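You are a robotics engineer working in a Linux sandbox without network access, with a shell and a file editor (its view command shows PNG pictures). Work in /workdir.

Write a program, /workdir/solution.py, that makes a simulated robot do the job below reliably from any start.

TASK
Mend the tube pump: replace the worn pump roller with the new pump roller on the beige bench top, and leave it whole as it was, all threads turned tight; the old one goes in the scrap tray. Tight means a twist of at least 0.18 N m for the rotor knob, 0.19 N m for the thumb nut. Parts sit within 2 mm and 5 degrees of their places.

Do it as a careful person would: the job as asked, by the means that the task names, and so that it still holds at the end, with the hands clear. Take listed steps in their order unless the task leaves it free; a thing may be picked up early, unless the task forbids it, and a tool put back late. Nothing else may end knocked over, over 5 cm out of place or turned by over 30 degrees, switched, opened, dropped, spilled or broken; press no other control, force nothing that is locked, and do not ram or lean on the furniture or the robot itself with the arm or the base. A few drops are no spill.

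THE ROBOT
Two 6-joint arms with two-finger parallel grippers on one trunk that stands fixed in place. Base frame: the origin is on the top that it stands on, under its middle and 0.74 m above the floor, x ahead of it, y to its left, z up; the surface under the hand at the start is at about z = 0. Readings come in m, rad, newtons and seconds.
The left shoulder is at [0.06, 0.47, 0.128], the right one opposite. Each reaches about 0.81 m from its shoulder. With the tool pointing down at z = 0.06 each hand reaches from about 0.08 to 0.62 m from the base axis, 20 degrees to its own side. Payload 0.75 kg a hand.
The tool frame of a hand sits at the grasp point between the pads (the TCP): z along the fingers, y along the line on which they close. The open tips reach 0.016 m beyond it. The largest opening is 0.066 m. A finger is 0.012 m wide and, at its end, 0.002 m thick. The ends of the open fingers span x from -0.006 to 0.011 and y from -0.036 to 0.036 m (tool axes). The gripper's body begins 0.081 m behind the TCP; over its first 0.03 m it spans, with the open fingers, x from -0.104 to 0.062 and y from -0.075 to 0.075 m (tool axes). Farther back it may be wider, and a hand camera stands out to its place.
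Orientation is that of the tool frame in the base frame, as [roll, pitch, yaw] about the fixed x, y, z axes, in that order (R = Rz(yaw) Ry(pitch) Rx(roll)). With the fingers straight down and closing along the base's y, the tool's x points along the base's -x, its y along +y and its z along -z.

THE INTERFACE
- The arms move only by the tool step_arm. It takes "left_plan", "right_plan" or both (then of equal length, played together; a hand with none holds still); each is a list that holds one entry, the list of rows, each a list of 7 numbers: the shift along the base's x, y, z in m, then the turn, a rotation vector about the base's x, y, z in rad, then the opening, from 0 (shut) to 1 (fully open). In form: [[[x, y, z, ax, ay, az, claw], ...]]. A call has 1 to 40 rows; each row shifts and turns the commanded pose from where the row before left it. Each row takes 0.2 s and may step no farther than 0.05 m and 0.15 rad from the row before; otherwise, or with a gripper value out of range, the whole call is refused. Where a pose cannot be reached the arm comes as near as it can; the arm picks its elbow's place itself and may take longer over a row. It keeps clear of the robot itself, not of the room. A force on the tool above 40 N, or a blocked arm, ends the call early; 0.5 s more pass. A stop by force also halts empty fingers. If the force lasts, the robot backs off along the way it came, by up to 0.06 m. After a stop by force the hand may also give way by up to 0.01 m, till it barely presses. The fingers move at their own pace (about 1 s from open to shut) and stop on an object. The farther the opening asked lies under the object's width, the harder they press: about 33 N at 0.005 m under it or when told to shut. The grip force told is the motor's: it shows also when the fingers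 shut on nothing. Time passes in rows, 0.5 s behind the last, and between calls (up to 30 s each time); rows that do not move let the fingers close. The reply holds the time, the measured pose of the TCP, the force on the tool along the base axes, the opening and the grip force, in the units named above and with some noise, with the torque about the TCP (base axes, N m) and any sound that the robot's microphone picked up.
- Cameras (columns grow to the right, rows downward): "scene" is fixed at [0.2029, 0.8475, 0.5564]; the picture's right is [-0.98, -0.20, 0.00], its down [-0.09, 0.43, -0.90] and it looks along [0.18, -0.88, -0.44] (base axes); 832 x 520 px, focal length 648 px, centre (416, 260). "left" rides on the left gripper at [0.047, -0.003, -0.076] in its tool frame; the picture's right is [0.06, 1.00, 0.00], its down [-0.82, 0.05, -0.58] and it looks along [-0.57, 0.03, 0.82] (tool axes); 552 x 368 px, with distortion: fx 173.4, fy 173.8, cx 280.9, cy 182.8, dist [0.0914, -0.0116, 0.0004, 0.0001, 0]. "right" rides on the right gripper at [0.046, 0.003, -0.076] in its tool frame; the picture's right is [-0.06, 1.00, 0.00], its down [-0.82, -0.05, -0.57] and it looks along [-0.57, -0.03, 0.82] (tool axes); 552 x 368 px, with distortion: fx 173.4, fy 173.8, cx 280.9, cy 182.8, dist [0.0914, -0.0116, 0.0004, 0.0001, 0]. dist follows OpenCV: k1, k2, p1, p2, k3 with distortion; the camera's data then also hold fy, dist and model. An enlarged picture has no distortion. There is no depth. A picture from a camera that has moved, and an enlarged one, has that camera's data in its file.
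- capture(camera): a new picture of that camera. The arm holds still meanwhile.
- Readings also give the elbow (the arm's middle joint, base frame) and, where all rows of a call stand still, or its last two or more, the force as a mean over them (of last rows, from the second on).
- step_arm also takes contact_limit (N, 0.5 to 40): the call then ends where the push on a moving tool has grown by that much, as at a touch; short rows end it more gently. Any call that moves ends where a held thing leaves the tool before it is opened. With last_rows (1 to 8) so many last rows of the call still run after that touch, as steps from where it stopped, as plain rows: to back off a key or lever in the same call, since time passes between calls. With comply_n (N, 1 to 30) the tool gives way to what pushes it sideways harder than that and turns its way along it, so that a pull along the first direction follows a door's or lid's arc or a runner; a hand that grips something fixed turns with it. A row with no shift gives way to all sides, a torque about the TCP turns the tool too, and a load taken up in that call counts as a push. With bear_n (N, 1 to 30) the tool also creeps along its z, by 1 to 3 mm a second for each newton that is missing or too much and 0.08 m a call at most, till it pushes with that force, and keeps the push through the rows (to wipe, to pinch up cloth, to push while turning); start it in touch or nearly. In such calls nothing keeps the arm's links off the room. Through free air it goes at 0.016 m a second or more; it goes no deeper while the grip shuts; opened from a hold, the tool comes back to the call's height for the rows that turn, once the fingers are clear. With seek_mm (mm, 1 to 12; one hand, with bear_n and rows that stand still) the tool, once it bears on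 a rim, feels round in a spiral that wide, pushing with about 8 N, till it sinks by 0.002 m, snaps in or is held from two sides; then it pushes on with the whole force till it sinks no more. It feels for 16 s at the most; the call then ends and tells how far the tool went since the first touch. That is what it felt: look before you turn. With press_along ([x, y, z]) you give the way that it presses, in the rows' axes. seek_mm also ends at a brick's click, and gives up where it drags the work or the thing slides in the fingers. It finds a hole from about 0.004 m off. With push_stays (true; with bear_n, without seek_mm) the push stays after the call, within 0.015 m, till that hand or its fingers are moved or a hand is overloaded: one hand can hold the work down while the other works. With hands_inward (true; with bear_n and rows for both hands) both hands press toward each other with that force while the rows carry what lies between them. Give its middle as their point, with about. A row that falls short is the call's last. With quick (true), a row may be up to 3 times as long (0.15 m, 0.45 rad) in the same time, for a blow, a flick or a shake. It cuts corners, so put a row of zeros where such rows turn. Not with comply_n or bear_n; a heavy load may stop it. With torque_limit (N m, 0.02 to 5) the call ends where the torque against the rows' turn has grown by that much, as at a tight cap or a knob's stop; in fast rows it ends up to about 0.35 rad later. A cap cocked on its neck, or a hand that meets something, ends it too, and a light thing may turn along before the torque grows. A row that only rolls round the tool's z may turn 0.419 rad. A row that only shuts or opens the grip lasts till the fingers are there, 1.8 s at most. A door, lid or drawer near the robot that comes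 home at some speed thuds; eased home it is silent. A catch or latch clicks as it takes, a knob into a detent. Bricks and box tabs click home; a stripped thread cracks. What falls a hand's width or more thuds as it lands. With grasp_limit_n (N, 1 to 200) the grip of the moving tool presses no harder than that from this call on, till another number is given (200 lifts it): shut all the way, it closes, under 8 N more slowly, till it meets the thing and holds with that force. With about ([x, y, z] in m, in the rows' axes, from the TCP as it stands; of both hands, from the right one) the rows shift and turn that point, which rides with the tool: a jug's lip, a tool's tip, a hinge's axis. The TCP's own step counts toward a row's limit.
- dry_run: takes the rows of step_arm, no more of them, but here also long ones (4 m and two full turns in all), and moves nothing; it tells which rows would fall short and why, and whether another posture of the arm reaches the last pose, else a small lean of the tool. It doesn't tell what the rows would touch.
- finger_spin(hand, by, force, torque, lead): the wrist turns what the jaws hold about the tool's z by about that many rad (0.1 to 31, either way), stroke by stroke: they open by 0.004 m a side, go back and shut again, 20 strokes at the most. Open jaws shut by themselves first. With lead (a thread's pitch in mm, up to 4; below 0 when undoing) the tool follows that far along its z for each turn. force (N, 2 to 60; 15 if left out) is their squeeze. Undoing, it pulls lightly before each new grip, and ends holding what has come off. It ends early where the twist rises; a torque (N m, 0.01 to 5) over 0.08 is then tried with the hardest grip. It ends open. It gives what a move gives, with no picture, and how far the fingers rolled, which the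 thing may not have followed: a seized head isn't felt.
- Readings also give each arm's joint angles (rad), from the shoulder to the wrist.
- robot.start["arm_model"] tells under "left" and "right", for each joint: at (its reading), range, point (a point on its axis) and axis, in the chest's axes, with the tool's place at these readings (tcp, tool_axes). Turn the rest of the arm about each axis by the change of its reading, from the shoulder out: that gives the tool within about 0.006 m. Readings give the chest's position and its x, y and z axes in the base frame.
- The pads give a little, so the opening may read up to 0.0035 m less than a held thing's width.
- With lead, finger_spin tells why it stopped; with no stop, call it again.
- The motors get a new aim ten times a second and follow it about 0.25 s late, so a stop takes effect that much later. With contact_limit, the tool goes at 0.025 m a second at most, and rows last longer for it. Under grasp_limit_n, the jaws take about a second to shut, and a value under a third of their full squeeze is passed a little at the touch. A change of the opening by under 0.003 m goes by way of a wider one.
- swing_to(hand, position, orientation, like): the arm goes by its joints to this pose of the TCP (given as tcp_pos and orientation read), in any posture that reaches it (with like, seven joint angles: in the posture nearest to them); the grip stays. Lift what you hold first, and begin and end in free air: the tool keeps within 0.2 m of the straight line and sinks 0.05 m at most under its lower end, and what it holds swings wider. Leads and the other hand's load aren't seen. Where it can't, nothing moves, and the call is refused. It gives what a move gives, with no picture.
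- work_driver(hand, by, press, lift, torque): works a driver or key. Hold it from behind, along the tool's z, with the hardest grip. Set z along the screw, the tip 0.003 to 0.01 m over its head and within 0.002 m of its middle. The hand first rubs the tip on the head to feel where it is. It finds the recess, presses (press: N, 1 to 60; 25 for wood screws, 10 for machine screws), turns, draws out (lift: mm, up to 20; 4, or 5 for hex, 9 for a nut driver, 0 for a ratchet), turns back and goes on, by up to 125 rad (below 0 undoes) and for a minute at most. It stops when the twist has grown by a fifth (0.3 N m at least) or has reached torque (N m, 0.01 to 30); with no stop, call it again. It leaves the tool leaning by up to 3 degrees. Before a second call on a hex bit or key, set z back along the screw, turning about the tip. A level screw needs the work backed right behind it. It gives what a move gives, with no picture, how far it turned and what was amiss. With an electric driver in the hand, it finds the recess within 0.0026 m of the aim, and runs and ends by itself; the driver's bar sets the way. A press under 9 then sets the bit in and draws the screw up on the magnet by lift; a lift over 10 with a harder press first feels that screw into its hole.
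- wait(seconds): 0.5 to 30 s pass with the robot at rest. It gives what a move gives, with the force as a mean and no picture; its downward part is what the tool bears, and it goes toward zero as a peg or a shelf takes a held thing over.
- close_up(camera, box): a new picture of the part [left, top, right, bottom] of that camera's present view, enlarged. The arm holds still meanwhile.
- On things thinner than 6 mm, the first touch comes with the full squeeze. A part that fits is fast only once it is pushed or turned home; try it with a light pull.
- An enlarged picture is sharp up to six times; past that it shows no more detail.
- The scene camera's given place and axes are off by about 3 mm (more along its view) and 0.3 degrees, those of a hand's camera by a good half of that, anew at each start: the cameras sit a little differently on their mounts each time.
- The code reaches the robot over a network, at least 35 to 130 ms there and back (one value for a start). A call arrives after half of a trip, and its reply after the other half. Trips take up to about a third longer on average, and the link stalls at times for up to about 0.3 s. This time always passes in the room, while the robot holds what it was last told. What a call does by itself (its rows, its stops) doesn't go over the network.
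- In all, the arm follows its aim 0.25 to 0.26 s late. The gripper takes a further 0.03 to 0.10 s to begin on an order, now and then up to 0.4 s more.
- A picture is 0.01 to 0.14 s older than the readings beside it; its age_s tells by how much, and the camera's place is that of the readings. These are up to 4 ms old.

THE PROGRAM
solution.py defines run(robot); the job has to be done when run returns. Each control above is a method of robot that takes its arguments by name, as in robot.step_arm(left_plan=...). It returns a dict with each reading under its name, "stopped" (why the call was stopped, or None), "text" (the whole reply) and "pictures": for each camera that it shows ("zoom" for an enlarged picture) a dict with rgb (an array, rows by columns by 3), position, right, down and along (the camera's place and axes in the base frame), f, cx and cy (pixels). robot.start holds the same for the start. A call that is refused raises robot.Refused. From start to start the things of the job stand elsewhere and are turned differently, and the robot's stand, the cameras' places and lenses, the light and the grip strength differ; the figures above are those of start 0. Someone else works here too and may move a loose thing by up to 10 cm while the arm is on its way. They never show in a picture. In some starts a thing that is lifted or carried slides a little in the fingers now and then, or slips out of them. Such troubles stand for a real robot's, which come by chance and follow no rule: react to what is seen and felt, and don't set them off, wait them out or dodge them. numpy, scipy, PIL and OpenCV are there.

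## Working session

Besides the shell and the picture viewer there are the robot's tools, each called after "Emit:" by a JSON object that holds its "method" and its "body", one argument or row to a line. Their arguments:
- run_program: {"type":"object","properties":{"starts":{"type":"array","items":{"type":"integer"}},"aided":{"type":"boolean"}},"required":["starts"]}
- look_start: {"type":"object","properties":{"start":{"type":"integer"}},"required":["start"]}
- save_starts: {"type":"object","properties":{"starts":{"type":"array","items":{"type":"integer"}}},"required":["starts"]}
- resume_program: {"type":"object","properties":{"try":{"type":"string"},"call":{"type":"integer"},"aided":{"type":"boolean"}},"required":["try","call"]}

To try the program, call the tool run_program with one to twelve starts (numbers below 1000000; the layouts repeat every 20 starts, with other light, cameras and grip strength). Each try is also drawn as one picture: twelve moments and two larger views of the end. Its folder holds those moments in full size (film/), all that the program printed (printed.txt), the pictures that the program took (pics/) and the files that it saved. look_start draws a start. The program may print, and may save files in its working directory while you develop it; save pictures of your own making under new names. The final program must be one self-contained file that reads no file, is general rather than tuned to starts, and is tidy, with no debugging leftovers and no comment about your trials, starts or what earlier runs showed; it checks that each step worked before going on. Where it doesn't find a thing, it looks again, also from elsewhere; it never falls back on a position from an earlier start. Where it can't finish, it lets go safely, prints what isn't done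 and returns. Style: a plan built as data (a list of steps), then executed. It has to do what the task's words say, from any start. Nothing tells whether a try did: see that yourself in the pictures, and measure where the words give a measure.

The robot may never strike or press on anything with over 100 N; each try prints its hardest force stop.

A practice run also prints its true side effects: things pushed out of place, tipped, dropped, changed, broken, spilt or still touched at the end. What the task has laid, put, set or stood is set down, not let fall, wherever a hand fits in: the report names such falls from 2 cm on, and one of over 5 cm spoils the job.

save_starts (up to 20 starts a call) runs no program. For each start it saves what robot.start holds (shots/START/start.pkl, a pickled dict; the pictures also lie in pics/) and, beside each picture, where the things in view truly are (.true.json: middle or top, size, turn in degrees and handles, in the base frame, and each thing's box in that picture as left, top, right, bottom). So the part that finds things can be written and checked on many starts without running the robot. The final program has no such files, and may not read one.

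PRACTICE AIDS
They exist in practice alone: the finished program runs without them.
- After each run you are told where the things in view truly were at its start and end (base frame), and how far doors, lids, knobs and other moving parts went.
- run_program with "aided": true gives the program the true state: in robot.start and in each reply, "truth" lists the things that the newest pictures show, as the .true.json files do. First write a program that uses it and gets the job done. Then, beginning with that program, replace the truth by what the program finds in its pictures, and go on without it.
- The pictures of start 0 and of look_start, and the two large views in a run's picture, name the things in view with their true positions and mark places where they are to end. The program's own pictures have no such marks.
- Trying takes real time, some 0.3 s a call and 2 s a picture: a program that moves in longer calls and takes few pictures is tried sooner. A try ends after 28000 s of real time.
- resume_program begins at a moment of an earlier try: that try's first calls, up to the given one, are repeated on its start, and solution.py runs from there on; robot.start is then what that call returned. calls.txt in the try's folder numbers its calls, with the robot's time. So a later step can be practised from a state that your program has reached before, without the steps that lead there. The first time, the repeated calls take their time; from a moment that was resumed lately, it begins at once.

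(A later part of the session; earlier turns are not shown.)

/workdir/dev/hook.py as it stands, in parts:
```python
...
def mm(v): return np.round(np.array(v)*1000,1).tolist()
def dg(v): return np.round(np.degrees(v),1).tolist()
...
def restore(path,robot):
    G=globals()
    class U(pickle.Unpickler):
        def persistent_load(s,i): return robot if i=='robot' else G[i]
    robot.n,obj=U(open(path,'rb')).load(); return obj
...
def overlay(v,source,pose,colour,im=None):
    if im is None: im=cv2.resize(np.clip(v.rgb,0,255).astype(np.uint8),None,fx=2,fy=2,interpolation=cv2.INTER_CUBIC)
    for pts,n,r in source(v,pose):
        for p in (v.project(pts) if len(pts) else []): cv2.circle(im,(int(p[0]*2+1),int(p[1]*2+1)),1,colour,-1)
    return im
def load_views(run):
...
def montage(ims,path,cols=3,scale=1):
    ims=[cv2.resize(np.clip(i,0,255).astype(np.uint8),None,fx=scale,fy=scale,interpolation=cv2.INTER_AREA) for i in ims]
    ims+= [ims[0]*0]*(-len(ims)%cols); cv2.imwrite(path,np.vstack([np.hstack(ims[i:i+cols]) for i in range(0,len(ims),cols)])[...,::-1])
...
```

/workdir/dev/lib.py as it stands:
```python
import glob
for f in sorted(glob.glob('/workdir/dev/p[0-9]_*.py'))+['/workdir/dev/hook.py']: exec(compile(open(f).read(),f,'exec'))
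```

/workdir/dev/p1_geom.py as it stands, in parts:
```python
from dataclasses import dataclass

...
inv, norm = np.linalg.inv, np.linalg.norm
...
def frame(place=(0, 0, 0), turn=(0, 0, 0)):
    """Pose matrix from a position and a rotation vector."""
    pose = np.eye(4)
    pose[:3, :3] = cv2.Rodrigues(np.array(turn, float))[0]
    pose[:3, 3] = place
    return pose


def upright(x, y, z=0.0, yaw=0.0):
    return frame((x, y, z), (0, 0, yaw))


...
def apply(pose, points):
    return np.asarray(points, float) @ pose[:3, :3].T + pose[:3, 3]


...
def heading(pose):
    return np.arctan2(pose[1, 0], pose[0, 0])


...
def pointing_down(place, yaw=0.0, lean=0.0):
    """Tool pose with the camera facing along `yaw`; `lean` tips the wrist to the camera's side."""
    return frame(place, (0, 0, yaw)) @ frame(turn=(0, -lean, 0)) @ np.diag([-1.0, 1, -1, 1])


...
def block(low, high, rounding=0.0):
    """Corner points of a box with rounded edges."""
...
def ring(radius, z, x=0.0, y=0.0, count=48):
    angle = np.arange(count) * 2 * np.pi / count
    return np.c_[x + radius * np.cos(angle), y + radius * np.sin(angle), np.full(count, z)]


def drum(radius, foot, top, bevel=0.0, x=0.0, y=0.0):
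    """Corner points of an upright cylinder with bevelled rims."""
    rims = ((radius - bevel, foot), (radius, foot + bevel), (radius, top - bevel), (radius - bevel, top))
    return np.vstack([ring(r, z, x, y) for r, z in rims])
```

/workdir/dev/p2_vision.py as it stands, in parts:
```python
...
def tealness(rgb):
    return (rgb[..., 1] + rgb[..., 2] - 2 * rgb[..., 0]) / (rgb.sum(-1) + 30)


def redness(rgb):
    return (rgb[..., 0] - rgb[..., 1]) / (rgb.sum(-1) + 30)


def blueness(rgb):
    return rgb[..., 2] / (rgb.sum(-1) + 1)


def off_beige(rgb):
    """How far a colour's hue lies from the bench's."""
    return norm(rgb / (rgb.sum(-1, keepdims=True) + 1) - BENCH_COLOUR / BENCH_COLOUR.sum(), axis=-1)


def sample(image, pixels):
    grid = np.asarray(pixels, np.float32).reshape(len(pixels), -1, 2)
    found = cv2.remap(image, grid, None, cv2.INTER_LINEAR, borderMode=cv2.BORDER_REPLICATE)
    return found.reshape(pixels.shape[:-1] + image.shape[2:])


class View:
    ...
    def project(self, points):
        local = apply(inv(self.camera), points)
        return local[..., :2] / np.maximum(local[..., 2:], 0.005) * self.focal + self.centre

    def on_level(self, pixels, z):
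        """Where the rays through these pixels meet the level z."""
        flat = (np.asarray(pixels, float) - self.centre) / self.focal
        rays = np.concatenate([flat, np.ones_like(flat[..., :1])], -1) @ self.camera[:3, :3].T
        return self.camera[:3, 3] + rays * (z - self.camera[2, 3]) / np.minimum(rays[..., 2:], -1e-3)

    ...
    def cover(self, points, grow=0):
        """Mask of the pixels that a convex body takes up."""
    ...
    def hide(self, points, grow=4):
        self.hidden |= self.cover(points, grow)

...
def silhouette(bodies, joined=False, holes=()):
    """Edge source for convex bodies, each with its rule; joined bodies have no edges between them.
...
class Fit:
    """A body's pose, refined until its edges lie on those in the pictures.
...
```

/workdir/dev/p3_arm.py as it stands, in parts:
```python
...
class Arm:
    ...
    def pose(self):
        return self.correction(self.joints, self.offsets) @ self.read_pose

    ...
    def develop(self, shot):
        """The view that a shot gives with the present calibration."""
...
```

```bash
cd /workdir; head -42 runs/016_start6/trace.txt | cut -c1-250; echo; head -30 runs/016_start13/trace.txt | cut -c1-200 | tail -16
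```

```text
      v0 calibrate_mount 0.96/92 moved [1.0, -0.2, 0.8] [0.0, -0.0, -0.0]
      v5 calibrate_mount 0.91/87 moved [1.1, 1.0, 1.2] [-0.0, -0.0, 0.0]
[31-31 t43] choose_grip(left nut) left [0.0, 0.0, 38.0] tilt [0.0, 0.0] yaw -120.0
      v14 fit_pump 0.70/191 moved [-0.4, -0.4, -0.3] [0.1, 0.0, -0.0]
[40-41 t64] close_on(left left nut)  F[1.0, -2.0, -2.0] gap 24.2
[45-46 t75] close_on(left left nut)  F[4.0, -4.0, -0.0] gap 23.5
[53-54 t88] close_on(left left nut)  F[2.0, -2.0, -1.0] gap 25.0
[58-59 t98] close_on(left left nut)  F[-1.0, 0.0, -1.0] gap 23.3
[62-63 t108] close_on(left left nut)  F[1.0, -2.0, -1.0] gap 23.0
[68-69 t119] close_on(left left nut)  F[0.0, 2.0, 0.0] gap 22.0
[70-74 t126] comes_up(left) False F[1.0, -1.0, 4.0] gap 22.0
[80-81 t135] close_on(left left nut)  F[0.0, -3.0, 0.0] gap 21.4
[82-83 t140] comes_up(left) True F[-1.0, 2.0, -1.0] gap 21.4
[36-83 t140] unscrew(left left nut) [-0.1, -0.5, 32.7] tilt [-0.5, 0.5] yaw 51.7 F[-1.0, 2.0, -1.0] gap 21.4
[83-84 t141] close_on(left left nut)  F[-0.0, -1.0, -1.0] gap 21.5
      v15 refit_held 0.93/76 moved [-1.0, 0.3, 1.2] [1.7, 0.3, 0.0]
[31-86 t142] pick(left nut) left
[86-86 t142] parking_spot(left left nut) [224.0, 88.0, 0.0] tilt [0.0, 0.0] yaw 60.0 F[-2.0, 3.0, -2.0] gap 21.5
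      v16 refit_held 0.94/76 moved [-0.1, -0.1, -0.2] [0.3, 0.1, 0.0]
[90-94 t155] lower(left left nut) 0.0012 F[-1.0, 1.0, 8.0] gap 21.5
      v17 refit_loose 0.91/106 moved [0.4, 1.1, 0.4] [-0.2, 0.1, -0.0]
[86-98 t159] set_down(left left nut)  F[0.0, -0.0, -2.0] gap 36.6
STATE left_nut call 98
[98-98 t159] choose_grip(right nut) right [0.0, 0.0, 38.0] tilt [0.0, 0.0] yaw -60.0
      v18 fit_pump 0.63/172 moved [-0.8, -0.8, 0.8] [-0.1, 0.2, 0.8]
   ! 104 None right hand out of reach, approached as far as the arm can: row 8 (row 8: joint 6 at its end (1 is at the shoulder); short by 0.001 m and 0.367 rad)
[108-109 t177] close_on(right right nut)  F[4.0, 5.0, -0.0] gap 23.3
   ! 110 None right hand out of reach, approached as far as the arm can: row 1 (row 1: joint 6 at its end (1 is at the shoulder); short by 0.002 m and 0.192 rad)
   ! 112 None right hand out of reach, approached as far as the arm can: row 1 (row 1: joint 6 at its end (1 is at the shoulder); short by 0.001 m and 0.384 rad)
[116-117 t184] close_on(right right nut)  F[0.0, 1.0, -4.0] gap 22.4
   ! 118 None right hand out of reach, approached as far as the arm can: row 1 (row 1: joint 6 at its end (1 is at the shoulder); short by 0.001 m and 0.209 rad)
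   ! 120 None right hand out of reach, approached as far as the arm can: row 1 (row 1: joint 6 at its end (1 is at the shoulder); short by 0.001 m and 0.384 rad)
[124-125 t191] close_on(right right nut)  F[1.0, 2.0, 0.0] gap 24.7
   ! 126 None right hand out of reach, approached as far as the arm can: row 1 (row 1: joint 6 at its end (1 is at the shoulder); short by 0.001 m and 0.209 rad)
   ! 128 None right hand out of reach, approached as far as the arm can: row 1 (row 1: joint 6 at its end (1 is at the shoulder); short by 0.001 m and 0.384 rad)
[130-131 t197] close_on(right right nut)  F[2.0, 2.0, 4.0] gap 24.7
   ! 132 None right hand out of reach, approached as far as the arm can: row 1 (row 1: joint 6 at its end (1 is at the shoulder); short by 0.002 m and 0.209 rad)
   ! 134 None right hand out of reach, approached as far as the arm can: row 1 (row 1: joint 6 at its end (1 is at the shoulder); short by 0.001 m and 0.384 rad)
[134-135 t200] close_on(right right nut)  F[2.0, 3.0, 2.0] gap 24.5
   ! 136 None right hand out of reach, approached as far as the arm can: row 1 (row 1: joint 6 at its end (1 is at the shoulder); short by 0.001 m and 0.209 rad)
   ! 138 None right hand out of reach, approached as far as the arm can: row 1 (row 1: joint 6 at its end (1 is at the shoulder); short by 0.001 m and 0.384 rad)
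   ! 140 None right hand out of reach, approached as far as the arm can: row 1 (row 1: joint 6 at its end (1 is at the shoulder); short by 0.008 m and 0.017 rad)

[75-76 t128] close_on(left left nut)  F[0.0, 0.0, -0.0] gap 23.2
      v15 refit_held 0.82/72 moved [-0.9, 0.3, 1.7] [0.4, 1.4, -0.0]
[31-78 t130] pick(left nut) left
[78-78 t130] parking_spot(left left nut) [168.0, 80.0, 0.0] tilt [0.0, 0.0] yaw 60.0 F[-1.0, 1.0, -1.0] gap 23.2
      v16 refit_held 0.89/78 moved [-0.0, -0.0, -0.1] [0.0, -0.0, -0.0]
[82-85 t142] lower(left left nut) 0.0006 F[0.0, 2.0, 6.0] gap 23.2
      v17 refit_loose 0.89/101 moved [0.1, -0.5, 0.5] [-0.1, -0.0, 0.0]
[78-89 t145] set_down(left left nut)  F[-1.0, 0.0, -2.0] gap 36.9
STATE left_nut call 89
[89-89 t145] choose_grip(right nut) right [0.0, 0.0, 38.0] tilt [0.0, 0.0] yaw -60.0
      v18 fit_pump 0.76/207 moved [0.2, 1.1, 0.5] [0.1, 0.1, 0.1]
   ! 97 None right hand out of reach, approached as far as the arm can: row 8 (row 8: joint 6 at its end (1 is at the shoulder); short by 0.001 m and 0.367 rad)
[101-102 t164] close_on(right right nut)  F[2.0, 3.0, -3.0] gap 22.6
   ! 103 None right hand out of reach, approached as far as the arm can: row 1 (row 1: joint 6 at its end (1 is at the shoulder); short by 0.002 m and 0.175 rad)
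   ! 105 None right hand out of reach, approached as far as the arm can: row 1 (row 1: joint 6 at its end (1 is at the shoulder); short by 0.001 m and 0.384 rad)
[109-110 t171] close_on(right right nut)  F[1.0, 3.0, 0.0] gap 24.6
```

```bash
cd /workdir; cat > dev/p5_parts.py <<'E'

# ---------------------------------------------------------------- the parts

PITCH = 0.001


@dataclass
class Kind:
    """What a sort of part looks like, and how it is gripped and fitted. Heights count from its foot."""
    colour: object
    edges: object
    prisms: list      # the room it takes up: half length, half width, radius of the corners, top
    hold: float       # the height at which it is gripped
    pad: tuple        # the point of the tool that meets it there
    width: float      # its width between the pads
    stroke: float     # how far it goes down its pins or its thread
    threaded: bool = False
    period: float = 0.0   # the turn after which it fits again; 0 if it is round

    @property
    def radius(self):
        return max(np.hypot(x, y) + radius for x, y, radius, _ in self.prisms)

    @property
    def height(self):
        return max(top for *_, top in self.prisms)

    def grip(self, yaw, lean=0.0):
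        return pointing_down((0, 0, self.hold), yaw, lean) @ frame(-np.array(self.pad))

    def bounds(self, pose, margin=0.0):
        return apply(pose, drum(self.radius + margin, 0, self.height))


def bore(radius, top, x, y):
    return ring(radius, 0, x, y), ring(radius, top, x, y)


NUT = Kind(is_black, silhouette([(drum(0.0065, 0, 0.033, 0.0005), dark), (drum(0.0128, 0.032, 0.044, 0.001), dark)], True),
           [(0, 0, 0.013, 0.044)], 0.038, (0, 0, 0), 0.0256, 0.007, threaded=True)
KNOB = Kind(is_orange, silhouette([(drum(0.0066, 0, 0.009), orange), (drum(0.0138, 0.008, 0.02, 0.0005), orange)], True),
            [(0, 0, 0.014, 0.02)], 0.014, (0, 0, 0.002), 0.028, 0.007, threaded=True)
GUARD = Kind(is_tinted, silhouette([(np.vstack([drum(0.011, 0, 0.005, 0, x, y) for x in (-0.051, 0.051) for y in (-0.029, 0.029)]), tinted)],
                                   holes=[bore(0.004, 0.005, x, 0) for x in (-0.05, 0.05)]),
             [(0.062, 0.04, 0, 0.005), (0, 0, 0.021, 0.034)], 0.018, (0.003, 0, 0.009), 0.042, 0.012, period=np.pi)
DISC = Kind(is_black, silhouette([(drum(0.027, 0, 0.005, 0.001), dark)],
                                 holes=[bore(0.0035, 0.005, x, y) for x, y in ((0, -0.0185), (-0.016, 0.00925), (0.016, 0.00925))]),
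            [(0, 0, 0.027, 0.005), (0, 0, 0.011, 0.013)], 0.009, (0.003, 0, 0.0135), 0.022, 0.02, period=2 * np.pi / 3)
ROLLER = Kind(is_white, silhouette([(drum(0.009, 0, 0.022, 0.0005), white)]),
              [(0, 0, 0.009, 0.022)], 0.015, (0.003, 0, 0.012), 0.018, 0.027)
WORN_ROLLER = replace(ROLLER, colour=is_brown, edges=silhouette([(drum(0.009, 0, 0.022, 0.0005), dark)]))


@dataclass(eq=False)
class Part:
    name: str
    kind: Kind
    seat: np.ndarray          # its pose on the pump
    place: str = "seat"       # seat, bench, hand, tray or lost
    pose: np.ndarray = None   # its pose off the pump; in the hand, in the tool's frame
    turns: float = 0.0        # how far its thread is undone


def hand_points(gap):
    """Points on the underside of a hand (fingers, rail, camera and rear housing), in the tool's frame."""
    points = []
    for z, low, high, thick in ((0.016, -0.002, 0.008, 0.002), (0.007, -0.005, 0.009, 0.007), (-0.002, -0.008, 0.011, 0.012),
                                (-0.02, -0.015, 0.016, 0.022), (-0.04, -0.025, 0.025, 0.028), (-0.06, -0.025, 0.025, 0.03)):
        points += [(x, side * (gap / 2 + y), z) for x in (low, high) for y in np.linspace(0, thick, 4) for side in (-1, 1)]
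    for low, high, half, z in ((-0.03, 0.03, 0.075, -0.077), (0.03, 0.068, 0.022, -0.07), (-0.115, -0.03, 0.026, -0.098)):
        points += [(x, y, z) for x in np.arange(low, high + 0.003, 0.0095) for y in np.linspace(-half, half, int(half / 0.005))]
    return np.array(points)
E
python3 - <<'E'
import re
p='/workdir/dev/p1_geom.py'; s=open(p).read(); s=s.replace('from dataclasses import dataclass','from dataclasses import dataclass, replace'); open(p,'w').write(s)
p='/workdir/dev/p2_vision.py'; s=open(p).read()
s=s.replace('''def sample(image''','''def is_black(rgb):
    return (rgb.max(-1) < 105) & (blueness(rgb) > 0.29) & (tealness(rgb) < 0.08)


def is_orange(rgb):
    return (redness(rgb) > 0.13) & (rgb[..., 1] > 1.25 * rgb[..., 2]) & (rgb[..., 0] > 120)


def is_brown(rgb):
    return (redness(rgb) > 0.055) & (rgb[..., 1] > 1.15 * rgb[..., 2]) & (rgb[..., 0] < 160)


def is_tinted(rgb):
    return (tealness(rgb) > -0.035) & (tealness(rgb) < 0.2) & (rgb.max(-1) > 80) & (rgb.max(-1) < 215)


def is_white(rgb):
    return (blueness(rgb) > 0.308) & (abs(tealness(rgb)) < 0.06) & (rgb.min(-1) > 130)


def sample(image''')
open(p,'w').write(s)
E
cat > tmp/d3.py <<'E'
exec(open('/workdir/dev/lib.py').read())
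V=load_views('runs/016_start5')
def pumpat(i): return [f for f in V[i].fits if f[0]=='fit_pump'][0][2]
ims=[]
def t(i,j,kind,seat,name):
    P=pumpat(j)@seat
    f=Fit([V[i]],kind.edges,P,[.003,.003,.003,1e-3,1e-3,.03*(kind.period>0)],(8,5,3,2),10 if kind is GUARD else 14); d=inv(P)@f.pose
    print(name,i,f'{f.share:.2f}/{f.count}',mm(d[:3,3]),dg(heading(d))); ims.append(overlay(V[i],kind.edges,f.pose,(0,255,0),overlay(V[i],kind.edges,P,(255,0,0))))
t(14,14,NUT,upright(-.05,0,.112),'nut'); t(18,18,NUT,upright(.05,0,.112),'nut')
t(22,22,GUARD,upright(0,0,.107),'guard');t(23,22,GUARD,upright(0,0,.107),'guard')
t(28,28,KNOB,upright(0,0,.112),'knob');t(29,28,KNOB,upright(0,0,.112),'knob')
for i in(33,34,35): t(i,33,DISC,upright(0,0,.099),'disc')
for i in(39,40,41): t(i,39,WORN_ROLLER,upright(0,-.0185,.076),'worn')
montage(ims,'tmp/m.png',3,.55)
for i,k in((27,GUARD),(26,GUARD),(38,DISC),(37,DISC),(32,KNOB),(31,KNOB),(30,KNOB),(17,NUT),(45,ROLLER),(44,WORN_ROLLER)):
    P=V[i].fits[0][1]; f=Fit([V[i]],k.edges,P,[.004,.004,.002,.005,.005,.03*(k.period>0)],(25,12,6,3,2),10); d=inv(P)@f.pose; print(i,f'{f.share:.2f}/{f.count}',mm(d[:3,3]),dg(heading(d)), 'z',mm(f.pose[2,3]))
    px=V[i].project(apply(f.pose,[(0,-k.radius*.6,k.height*(.15 if k.period else 1))])); c=sample(V[i].rgb,px)[0]; print('    ',c.round(),'teal %.3f red %.3f blue %.3f'%(tealness(c),redness(c),blueness(c)),k.colour(c))
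E
python3 tmp/d3.py
```

```text
nut 14 0.92/76 [-0.4, -0.6, 1.6] 0.0
nut 18 0.87/83 [0.3, -1.1, 1.8] -0.0
guard 22 0.54/177 [0.1, -0.1, -0.2] -0.0
guard 23 0.59/115 [0.4, 0.2, -0.3] -0.1
knob 28 0.90/79 [0.1, -0.7, 1.1] 0.0
knob 29 0.63/79 [0.1, -0.4, 0.7] -0.0
disc 33 0.48/97 [0.1, -0.1, 0.1] 2.9
disc 34 0.36/69 [-0.3, -0.1, 1.3] 1.8
disc 35 0.47/83 [-0.4, -0.1, 0.2] 1.7
worn 39 0.45/25 [0.1, -0.0, 0.4] -0.0
worn 40 0.72/71 [0.2, 0.2, 0.1] 0.0
worn 41 0.50/52 [0.1, 0.1, 0.2] 0.0
27 0.81/145 [0.8, -0.0, -0.4] -0.1 z 0.5
     [191. 178. 147.] teal -0.104 red 0.024 blue 0.285 False
26 0.84/142 [0.1, -0.2, -0.0] -0.6 z 44.8
     [185. 172. 143.] teal -0.103 red 0.024 blue 0.286 False
38 0.88/177 [0.4, 0.3, 1.1] -0.7 z 3.0
     [62. 57. 46.] teal -0.108 red 0.025 blue 0.277 False
37 0.84/141 [-0.1, -0.8, 0.4] -0.5 z 43.4
     [131. 121.  99.] teal -0.110 red 0.026 blue 0.281 False
32 0.74/90 [1.6, 2.4, -3.1] -0.0 z 2.7
     [216. 120.  61.] teal -0.588 red 0.225 blue 0.153 True
31 0.71/68 [-0.1, -0.6, -2.0] -0.0 z 44.1
     [155.  85.  47.] teal -0.564 red 0.222 blue 0.163 True
30 0.74/71 [-0.1, -0.9, 0.3] 0.0 z 136.5
     [172.  96.  56.] teal -0.541 red 0.213 blue 0.172 True
17 0.91/104 [-0.2, -0.5, 0.8] 0.0 z 1.1
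     [35. 34. 33.] teal -0.017 red 0.004 blue 0.320 True
45 1.00/97 [1.0, 0.2, 1.1] 0.0 z 1.1
     [220. 221. 213.] teal -0.009 red -0.002 blue 0.325 True
44 1.00/93 [0.8, 0.1, 0.0] 0.0 z 3.4
     [115.  85.  60.] teal -0.295 red 0.104 blue 0.230 True
```

View /workdir/tmp/m.png

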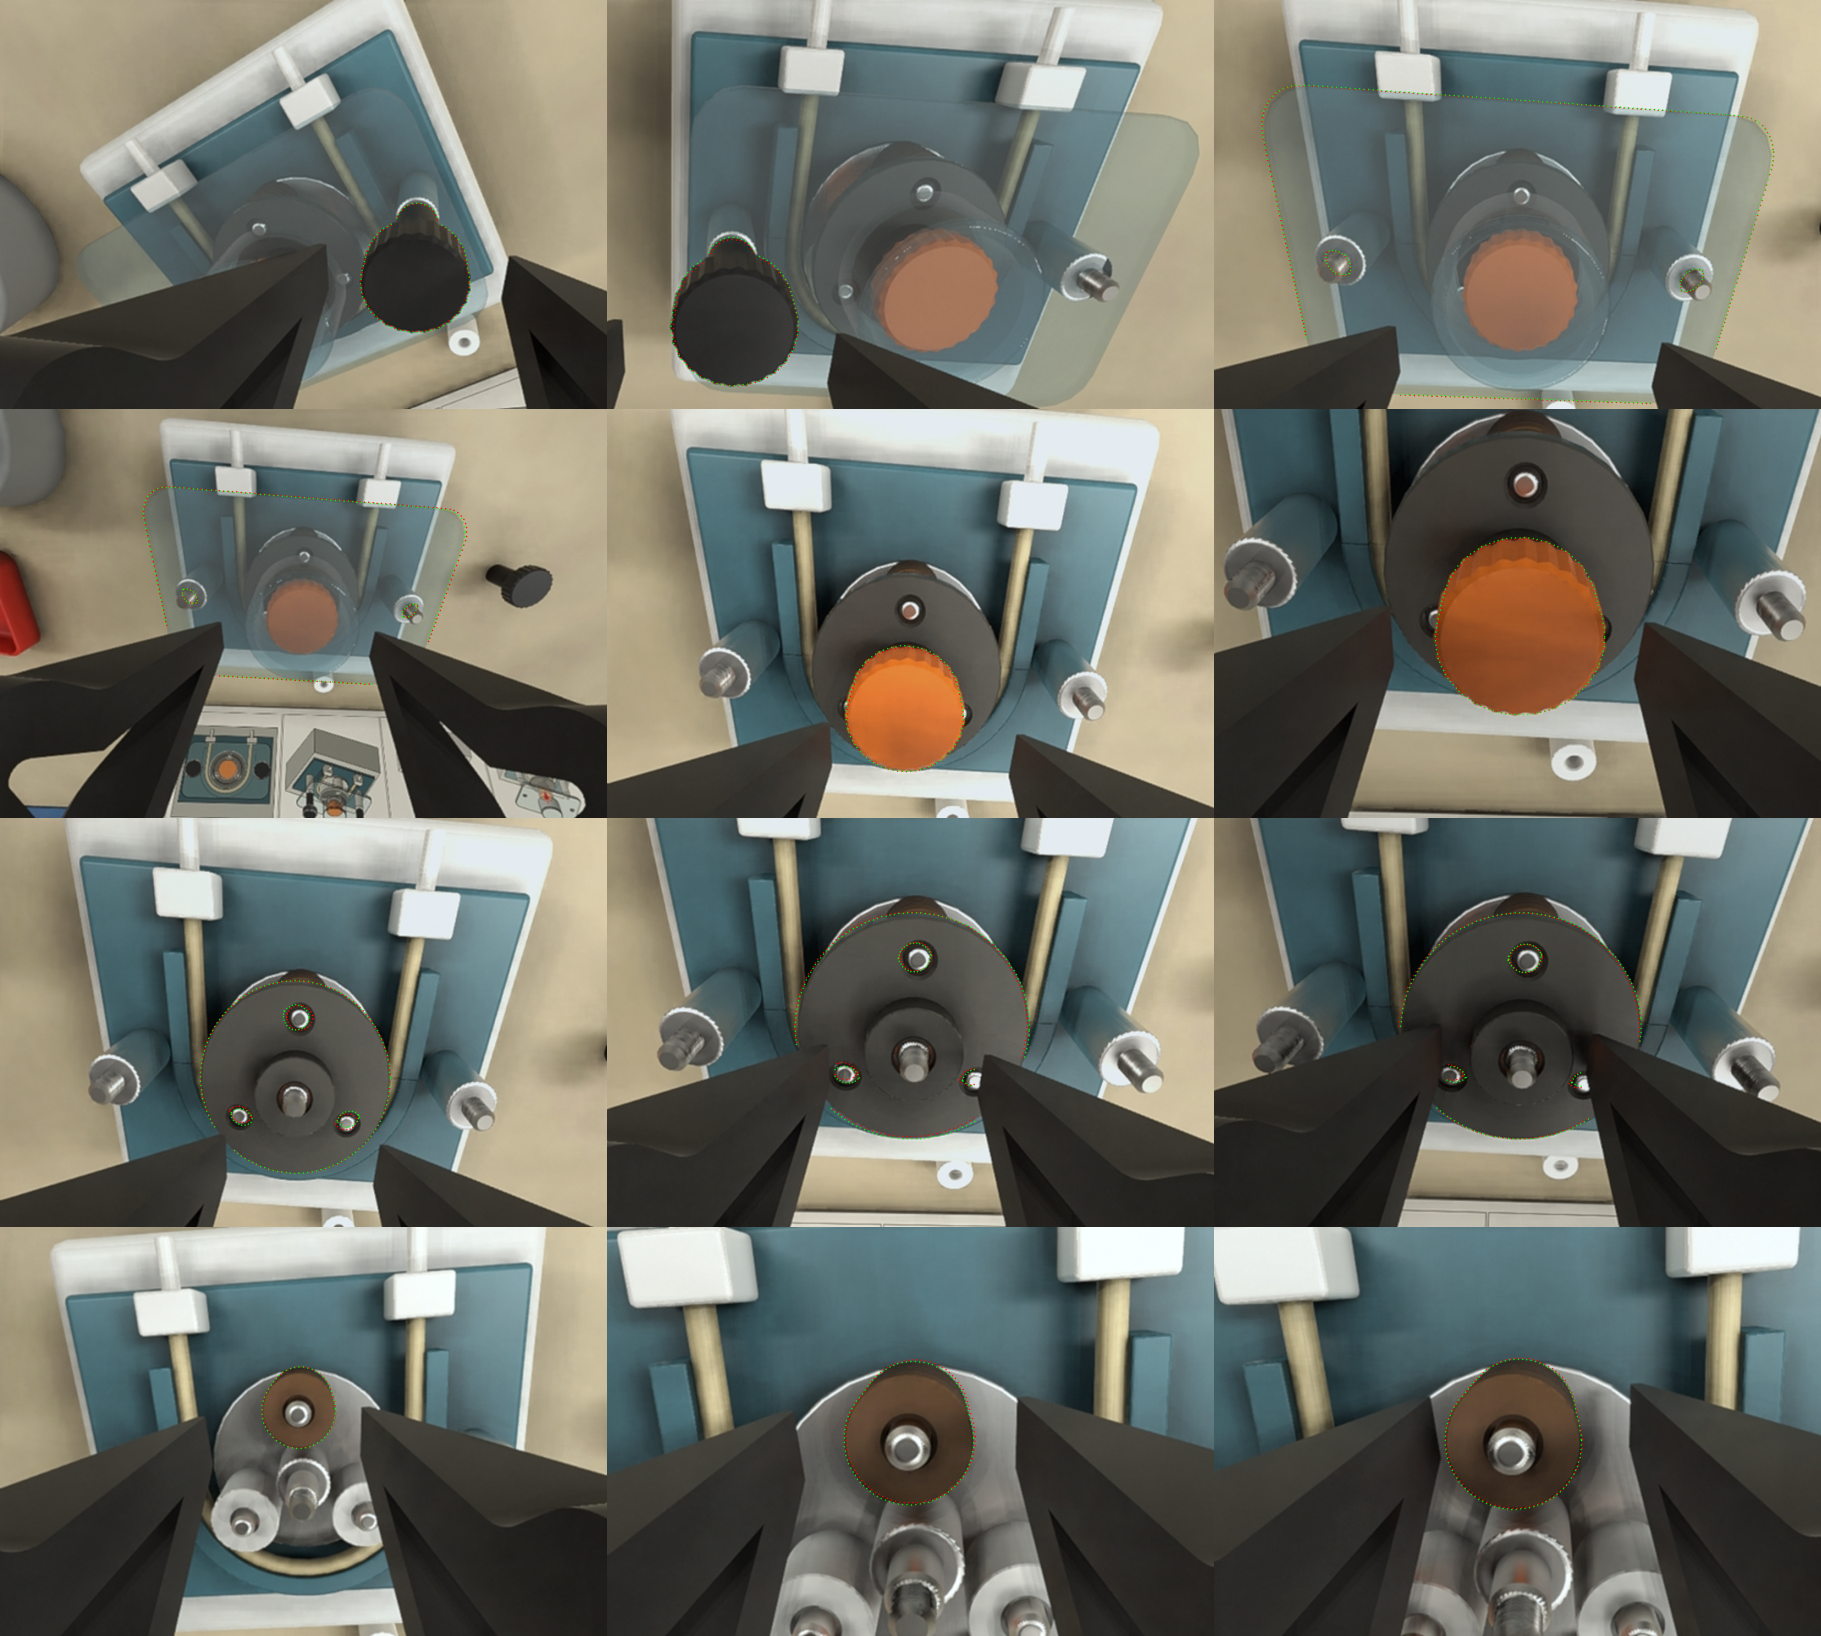

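```bash
cd /workdir; sed -i 's/drum(0.0128, 0.032, 0.044, 0.001)/drum(0.01295, 0.032, 0.044, 0.0007)/; s/drum(0.0138, 0.008, 0.02, 0.0005)/drum(0.0139, 0.008, 0.02, 0.0005)/' dev/p5_parts.py
cat >> dev/p5_parts.py <<'E'


def blobs(view, kind):
    """Places on the bench at which the view shows a patch of a kind's colour and size."""
    colours = cv2.blur(view.rgb, (2, 2), anchor=(0, 0)) if view.focal < 250 else cv2.blur(view.rgb, (5, 5))
    mask = cv2.morphologyEx((kind.colour(colours) & (view.hidden == 0)).astype(np.uint8), cv2.MORPH_OPEN, np.ones((3, 3)))
    count, labels, stats, middles = cv2.connectedComponentsWithStats(mask)
    places = []
    for label in range(1, count):
        place = view.on_level(middles[label], kind.height / 2)
        if norm(place - view.camera[:3, 3]) < 0.6:
            size = stats[label, cv2.CC_STAT_AREA] / max(view.cover(kind.bounds(upright(*place[:2]))).sum(), 1)
            if 0.2 < size < 1.5:
                inner, outer = (cv2.dilate((labels == label).astype(np.uint8), np.ones((k, k))) for k in (7, 15))
                around = colours[(outer > inner) & (view.hidden == 0)]
                if np.sum(off_beige(around) < 0.022) > 0.45 * len(around):
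                    places.append(place[:2])
    return places
E
cat > tmp/d4.py <<'E'
exec(open('/workdir/dev/lib.py').read())
class Rb:
    start=None;Refused=None;n=0
ims=[]
for s in (0,3,5,6,11,25,36):
    run=f'runs/014_start{s}'; V=load_views(run); L,R,pump=restore(run+'/state_s.pkl',Rb()); A=dict(left=L,right=R)
    views=[A[v.side].develop(v.shot) for i,v in enumerate(V[2:]) if i%6<4]
    tr={(t['name'],tuple(t['centre'])) for v in V for t in v.truth if t['centre'][2]<.05}
    print(s,views[0].focal,tr)
    for v in views: v.hide(apply(pump,block((-.07,-.065,0),(.07,.065,.072))),1)
    for name in 'ROLLER NUT KNOB GUARD DISC WORN_ROLLER'.split():
        t0=time.time(); print('  ',name,[[mm(p) for p in blobs(v,globals()[name])] for v in views],round(time.time()-t0,1))
    if s in(5,36):
        for v in views[1:7:2]:
            im=v.rgb.copy(); im[is_white(v.rgb)]=(255,0,255); im[is_black(v.rgb)]=(0,0,255); ims.append(im)
V=load_views('runs/016_start5')
for i,k in((27,GUARD),(38,DISC),(32,KNOB),(17,NUT),(45,ROLLER),(24,NUT)):
    v=V[i]; print(i,[mm(p) for p in blobs(v,k)],mm(v.fits[0][2][:2,3]) if hasattr(v,'fits') else ''); im=v.rgb.copy(); im[k.colour(cv2.blur(v.rgb,(5,5)))]=(255,0,255); ims.append(im)
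montage(ims,'tmp/m.png',3,1)
E
python3 tmp/d4.py
```

```text
Traceback (most recent call last):
  File "/workdir/tmp/d4.py", line 8, in <module>
    tr={(t['name'],tuple(t['centre'])) for v in V for t in v.truth if t['centre'][2]<.05}
                                                                      ~^^^^^^^^^^
KeyError: 'centre'
```

View /workdir/tmp/m.png

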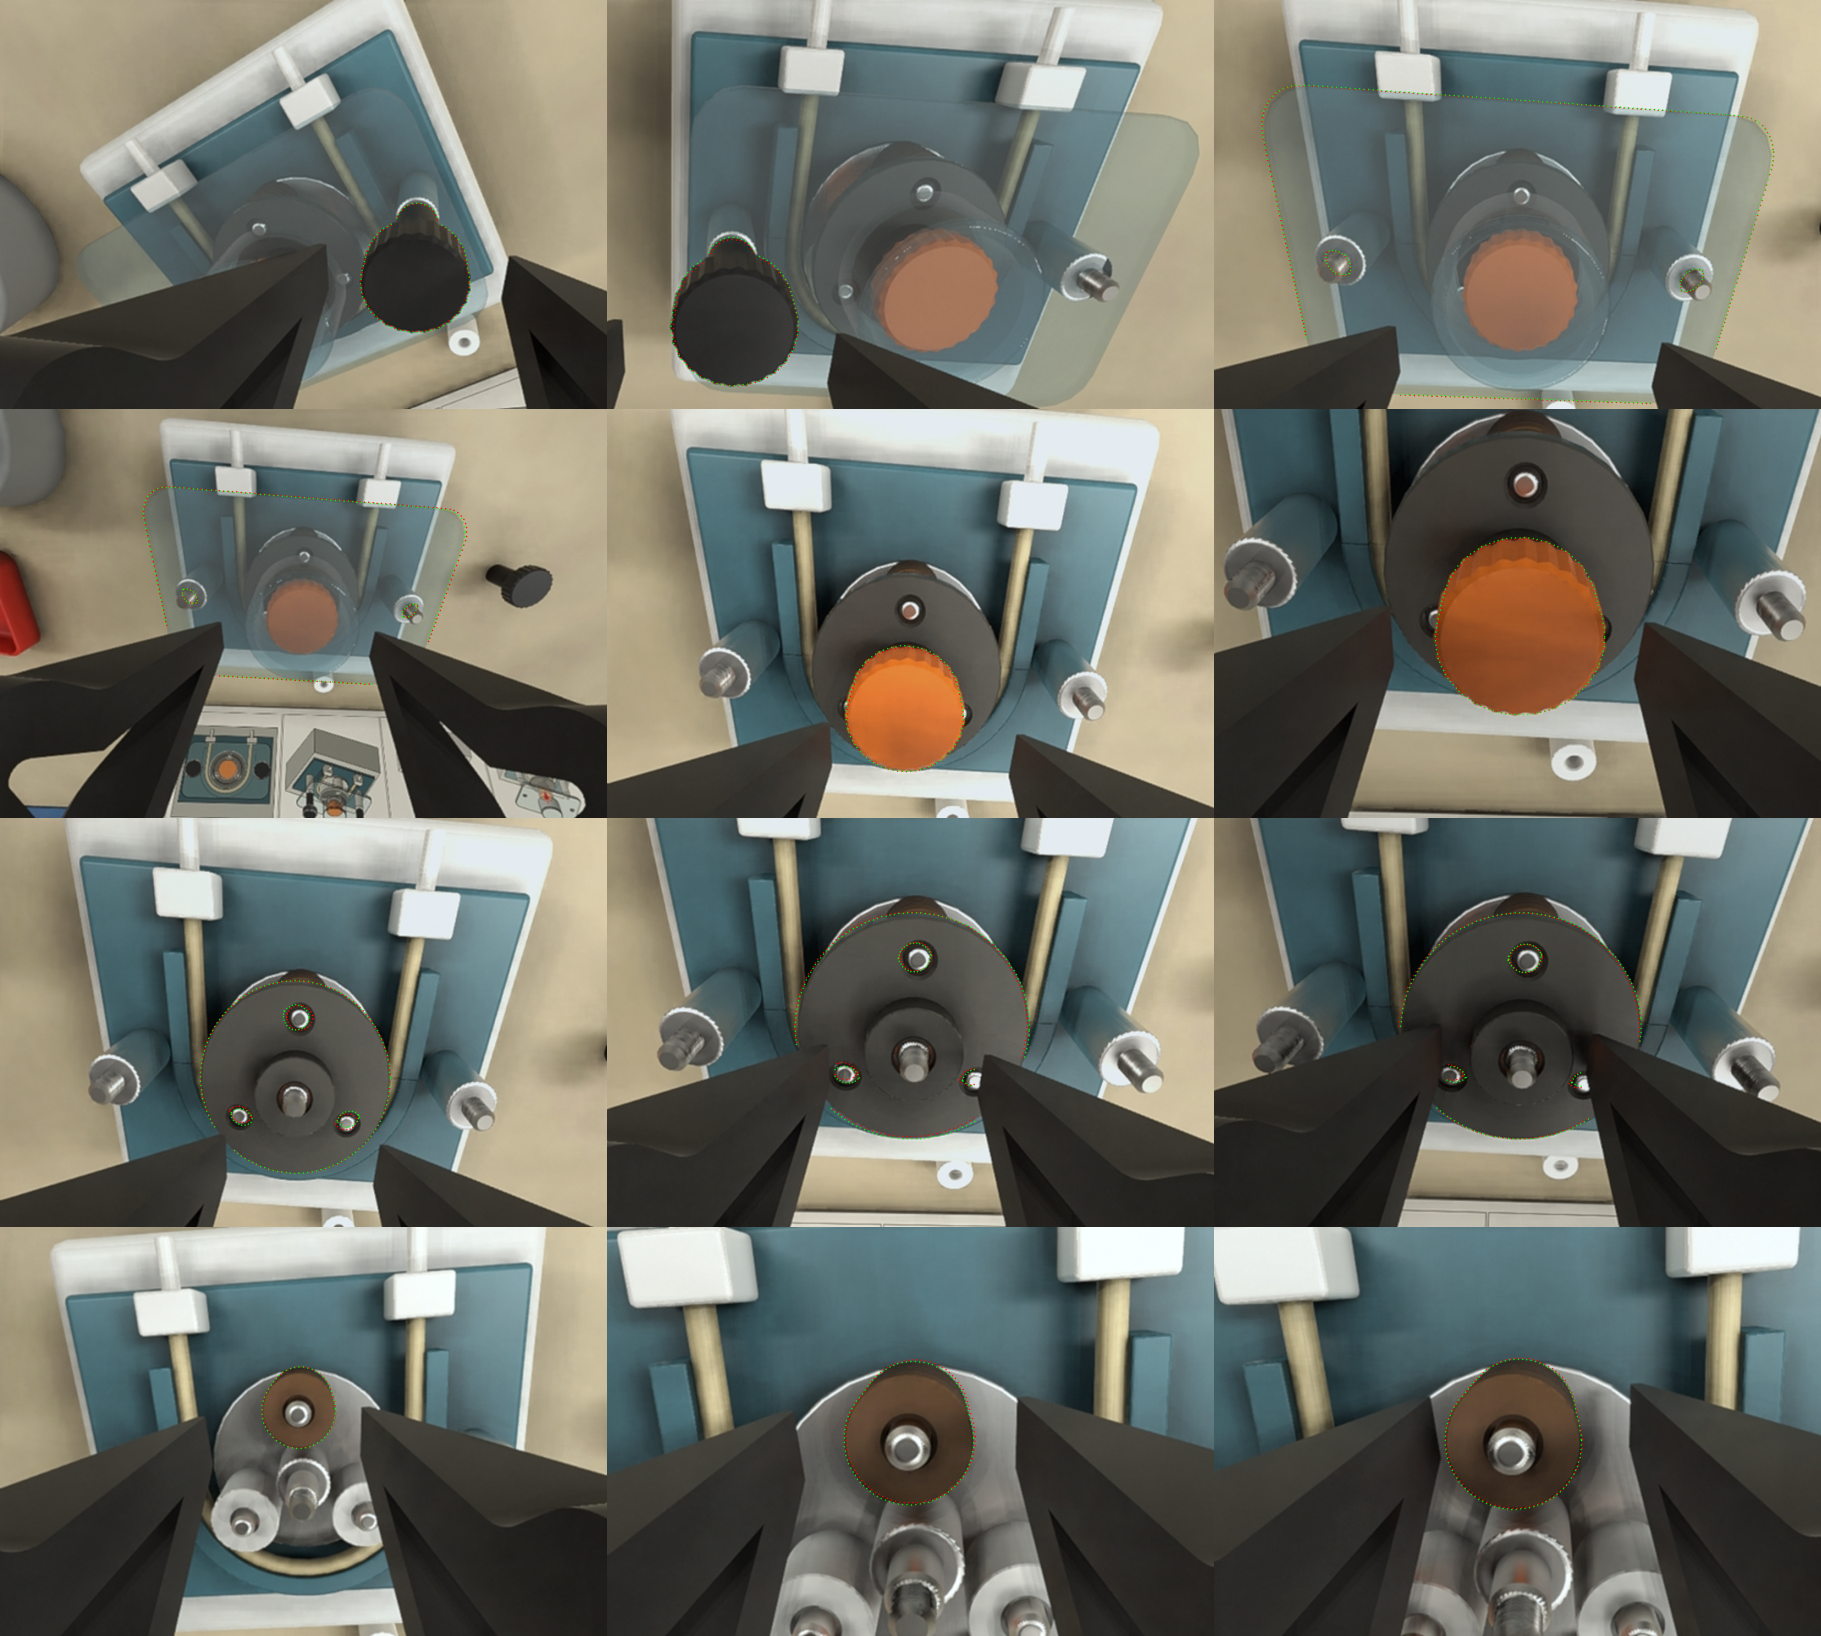

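```bash
cd /workdir; sed -i "s/if t\['centre'\]\[2\]<.05}/if t.get('centre',[0,0,1])[2]<.05 and 'tray' not in t['name']}/" tmp/d4.py; python3 tmp/d4.py | cut -c1-420
```

```text
0 189.5 {('clamp finger', (0.4, -0.45, 0.018)), ('pump roller', (0.416, -0.091, 0.011)), ('pinion', (0.28, -0.41, 0.011))}
   ROLLER [[[307.6, 200.1], [402.8, -459.9], [426.3, -87.0]], [[329.6, 193.0], [390.9, 194.4], [407.7, -463.1], [427.3, -89.5]], [[353.7, 191.5], [428.7, -90.2]], [[431.6, -92.6]], [[337.7, -67.5], [422.2, -92.6]], [[384.3, -64.7], [423.1, -94.4]], [], []] 0.3
   NUT [[[328.0, -546.0], [329.7, 225.7]], [[198.4, -547.0], [372.3, 230.5]], [], [], [[319.3, -87.0]], [[368.2, -88.5]], [], []] 0.3
   KNOB [[], [], [], [], [], [[272.6, -206.4]], [[278.7, -99.5]], []] 0.1
   GUARD [[], [], [], [], [], [[155.8, 471.2]], [], []] 0.4
   DISC [[[327.8, -561.8], [329.7, 242.2]], [[378.0, 247.3]], [], [], [[318.6, -98.1]], [[154.1, 478.4], [373.5, -99.5]], [], []] 0.3
   WORN_ROLLER [[[288.6, -399.1], [308.2, -98.3], [287.8, -412.4]], [[286.0, -405.9]], [[243.5, -108.8], [255.8, -195.4], [284.7, -407.8]], [[244.4, -108.5], [253.6, -194.5]], [], [], [], [[258.1, -205.2], [238.6, -112.4]]] 0.1
3 189.5 {('clamp finger', (0.4, -0.45, 0.018)), ('pump roller', (0.116, 0.02, 0.011)), ('pinion', (0.28, -0.41, 0.011))}
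   ROLLER [[[400.3, -466.3]], [[322.1, 187.2], [381.4, 188.7], [614.2, -11.3]], [[119.7, 22.2], [352.7, 189.7]], [[-3.4, -578.6], [48.9, 11.2], [120.9, 22.7]], [[290.9, -70.5]], [], [[122.5, 13.0]], [[124.7, 8.1]]] 0.4
   NUT [[], [[243.5, -554.1], [367.2, 237.0]], [], [[24.1, -45.0]], [[320.4, -93.2]], [[369.9, -91.2]], [], []] 0.4
   KNOB [[[516.8, -159.2]], [], [[491.6, -209.6], [516.9, -151.7]], [], [[493.6, -214.7]], [], [], []] 0.1
   GUARD [[], [], [[546.4, -3.6]], [[26.9, 12.8]], [], [[152.1, 462.7]], [[137.0, 464.4]], [[-49.2, 492.2]]] 0.4
   DISC [[], [[243.6, -570.0], [372.4, 254.1]], [], [[23.7, -39.6]], [[319.7, -104.7]], [[150.3, 470.3], [375.2, -102.2]], [], []] 0.3
   WORN_ROLLER [[[290.0, -406.0], [426.2, -131.7], [448.5, -211.0]], [[284.6, -412.0], [426.1, -129.1]], [[282.9, -409.6], [425.8, -125.8], [448.3, -210.0]], [[424.5, -123.8], [449.5, -210.4]], [], [], [], []] 0.2
5 189.5 {('clamp finger', (-0.106, -0.318, 0.018)), ('pinion', (-0.163, -0.205, 0.011)), ('pump roller', (0.285, 0.039, 0.011))}
   ROLLER [[[290.1, 42.5]], [[245.1, 215.2], [286.6, 42.7]], [[237.3, 254.8], [279.8, 208.3], [288.5, 42.3]], [], [[283.1, 36.1]], [[284.1, 36.0]], [[126.9, 636.3]], []] 0.3
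   NUT [[], [], [], [[20.1, -41.4]], [], [[161.7, 461.0]], [[162.8, -13.7]], [[-12.9, 48.1], [330.2, 99.1]]] 0.3
   KNOB [[], [], [], [], [], [], [[66.8, -152.6]], [[66.5, -100.6]]] 0.1
   GUARD [[], [[314.7, -43.4], [309.9, -168.8]], [[311.7, -158.5]], [], [], [], [[264.0, -119.5]], []] 0.4
   DISC [[], [], [], [[19.3, -35.8]], [], [[158.6, 472.7]], [[164.2, -21.7]], [[342.3, 95.6]]] 0.4
   WORN_ROLLER [[], [], [[82.4, -141.9]], [], [], [], [[67.4, -148.9]], [[49.3, -84.2]]] 0.1
6 189.5 {('clamp finger', (0.45, -0.5, 0.018)), ('pump roller', (0.336, 0.129, 0.011)), ('pinion', (0.33, -0.46, 0.011))}
   ROLLER [[[354.2, 134.2], [412.8, 133.0], [433.3, -516.2]], [[345.3, 136.3]], [], [[50.7, 24.1]], [[335.9, 131.4]], [[337.6, 127.6]], [[339.3, 122.9]], [[341.3, 116.9]]] 0.3
   NUT [[[302.7, -594.8], [395.1, 176.9]], [[149.4, -451.0], [176.7, -591.8]], [], [], [[378.1, -170.0]], [], [], []] 0.3
   KNOB [[], [], [], [], [], [[309.1, -256.7]], [], []] 0.2
   GUARD [[], [], [], [], [], [], [[142.8, 478.5]], []] 0.4
   DISC [[[397.7, 192.2]], [[145.6, -462.1]], [], [], [[379.8, -184.7]], [], [], []] 0.3
   WORN_ROLLER [[[317.1, -455.0]], [[316.8, -456.6]], [[281.0, -234.9], [290.5, -150.0]], [[281.7, -236.8], [291.4, -151.1]], [], [], [[291.3, -149.0]], []] 0.1
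11 189.5 {('clamp finger', (0.35, -0.45, 0.018)), ('pinion', (0.23, -0.41, 0.011)), ('pump roller', (0.286, 0.18, 0.011))}
   ROLLER [[[344.7, -468.4]], [[317.1, 189.4], [350.0, -469.2], [561.2, -46.1]], [[292.5, 187.8], [352.9, 188.6]], [[49.9, 9.2]], [[291.6, 175.7]], [[260.7, -68.8], [294.2, 176.6]], [[296.9, 176.0]], [[57.5, -16.5], [300.3, 173.9]]] 0.3
   NUT [[[305.6, -555.3]], [[217.5, -555.0], [290.2, 202.1]], [[341.5, 224.5]], [], [], [[297.7, -89.2]], [], []] 0.3
   KNOB [[], [[227.1, -264.8]], [], [[290.6, -240.6]], [], [], [[237.9, -275.5], [284.2, -175.0]], []] 0.1
   GUARD [[], [[278.5, 182.3]], [], [], [], [], [], [[-44.0, 496.0]]] 0.5
   DISC [[[304.3, -571.5]], [[216.4, -571.2], [292.1, 217.9]], [], [], [], [[155.7, 471.9], [300.2, -99.9]], [], []] 0.3
   WORN_ROLLER [[], [[232.8, -411.6]], [[200.4, -236.9], [236.2, -166.2], [231.2, -412.4]], [[202.0, -241.2], [239.0, -163.5]], [[312.0, -180.1]], [], [], [[209.5, -247.7]]] 0.1
25 189.5 {('clamp finger', (-0.106, -0.318, 0.018)), ('pinion', (-0.163, -0.205, 0.011)), ('pump roller', (0.285, 0.039, 0.011))}
   ROLLER [[[288.7, 44.0]], [[243.6, 217.6], [284.9, 42.7]], [[233.2, 259.4], [277.9, 209.7], [286.7, 43.2]], [[47.5, 15.9]], [[282.5, 36.6]], [[283.1, 37.3]], [[122.1, 636.1]], []] 0.3
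   NUT [[], [], [[269.0, 270.0]], [[1.6, -53.1]], [], [[156.9, 462.0]], [[162.3, -13.9]], [[327.1, 101.9]]] 0.4
   KNOB [[], [], [], [], [], [], [[69.5, -109.7]], [[-18.7, -166.7]]] 0.1
   GUARD [[], [], [], [], [], [], [[284.4, -166.1]], []] 0.4
   DISC [[], [], [], [], [], [[153.8, 473.5]], [[163.8, -21.9]], [[339.1, 98.6]]] 0.4
   WORN_ROLLER [[], [], [[81.2, -140.6]], [], [], [], [[67.4, -147.5], [69.0, -103.1]], []] 0.2
36 189.5 {('pump roller', (0.427, 0.114, 0.011)), ('clamp finger', (0.45, -0.5, 0.018)), ('pinion', (0.33, -0.46, 0.011))}
   ROLLER [[[351.0, 126.8], [411.1, 128.0], [457.4, -518.8]], [[384.8, 126.4]], [], [[45.5, 5.2]], [[432.5, 110.2], [503.8, -106.2]], [[435.3, 112.2]], [[433.0, 113.9]], [[438.4, 114.0]]] 0.3
   NUT [[[386.0, 157.7]], [[424.1, 149.2]], [], [], [], [], [], []] 0.3
   KNOB [[], [], [], [], [[371.0, -215.2]], [[374.2, -214.5]], [], []] 0.1
   GUARD [[], [], [], [], [], [], [[131.7, 472.8]], []] 0.4
   DISC [[[388.1, 171.9]], [[431.8, 162.7]], [], [], [], [], [], []] 0.3
   WORN_ROLLER [[[339.0, -460.5]], [[333.8, -183.4], [336.8, -458.8]], [[328.8, -456.0], [358.2, -101.3]], [[337.9, -187.6]], [], [], [], []] 0.1
27 [] [296.2, 359.3]
38 [[435.9, 329.7]] [439.9, 327.8]
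32 [[401.7, 224.5]] [398.4, 224.1]
17 [[88.8, 188.9]] [87.0, 198.8]
45 [[284.3, 41.6]] [286.0, 39.3]
24 [[50.6, 4.2], [319.7, 209.5]] 
```

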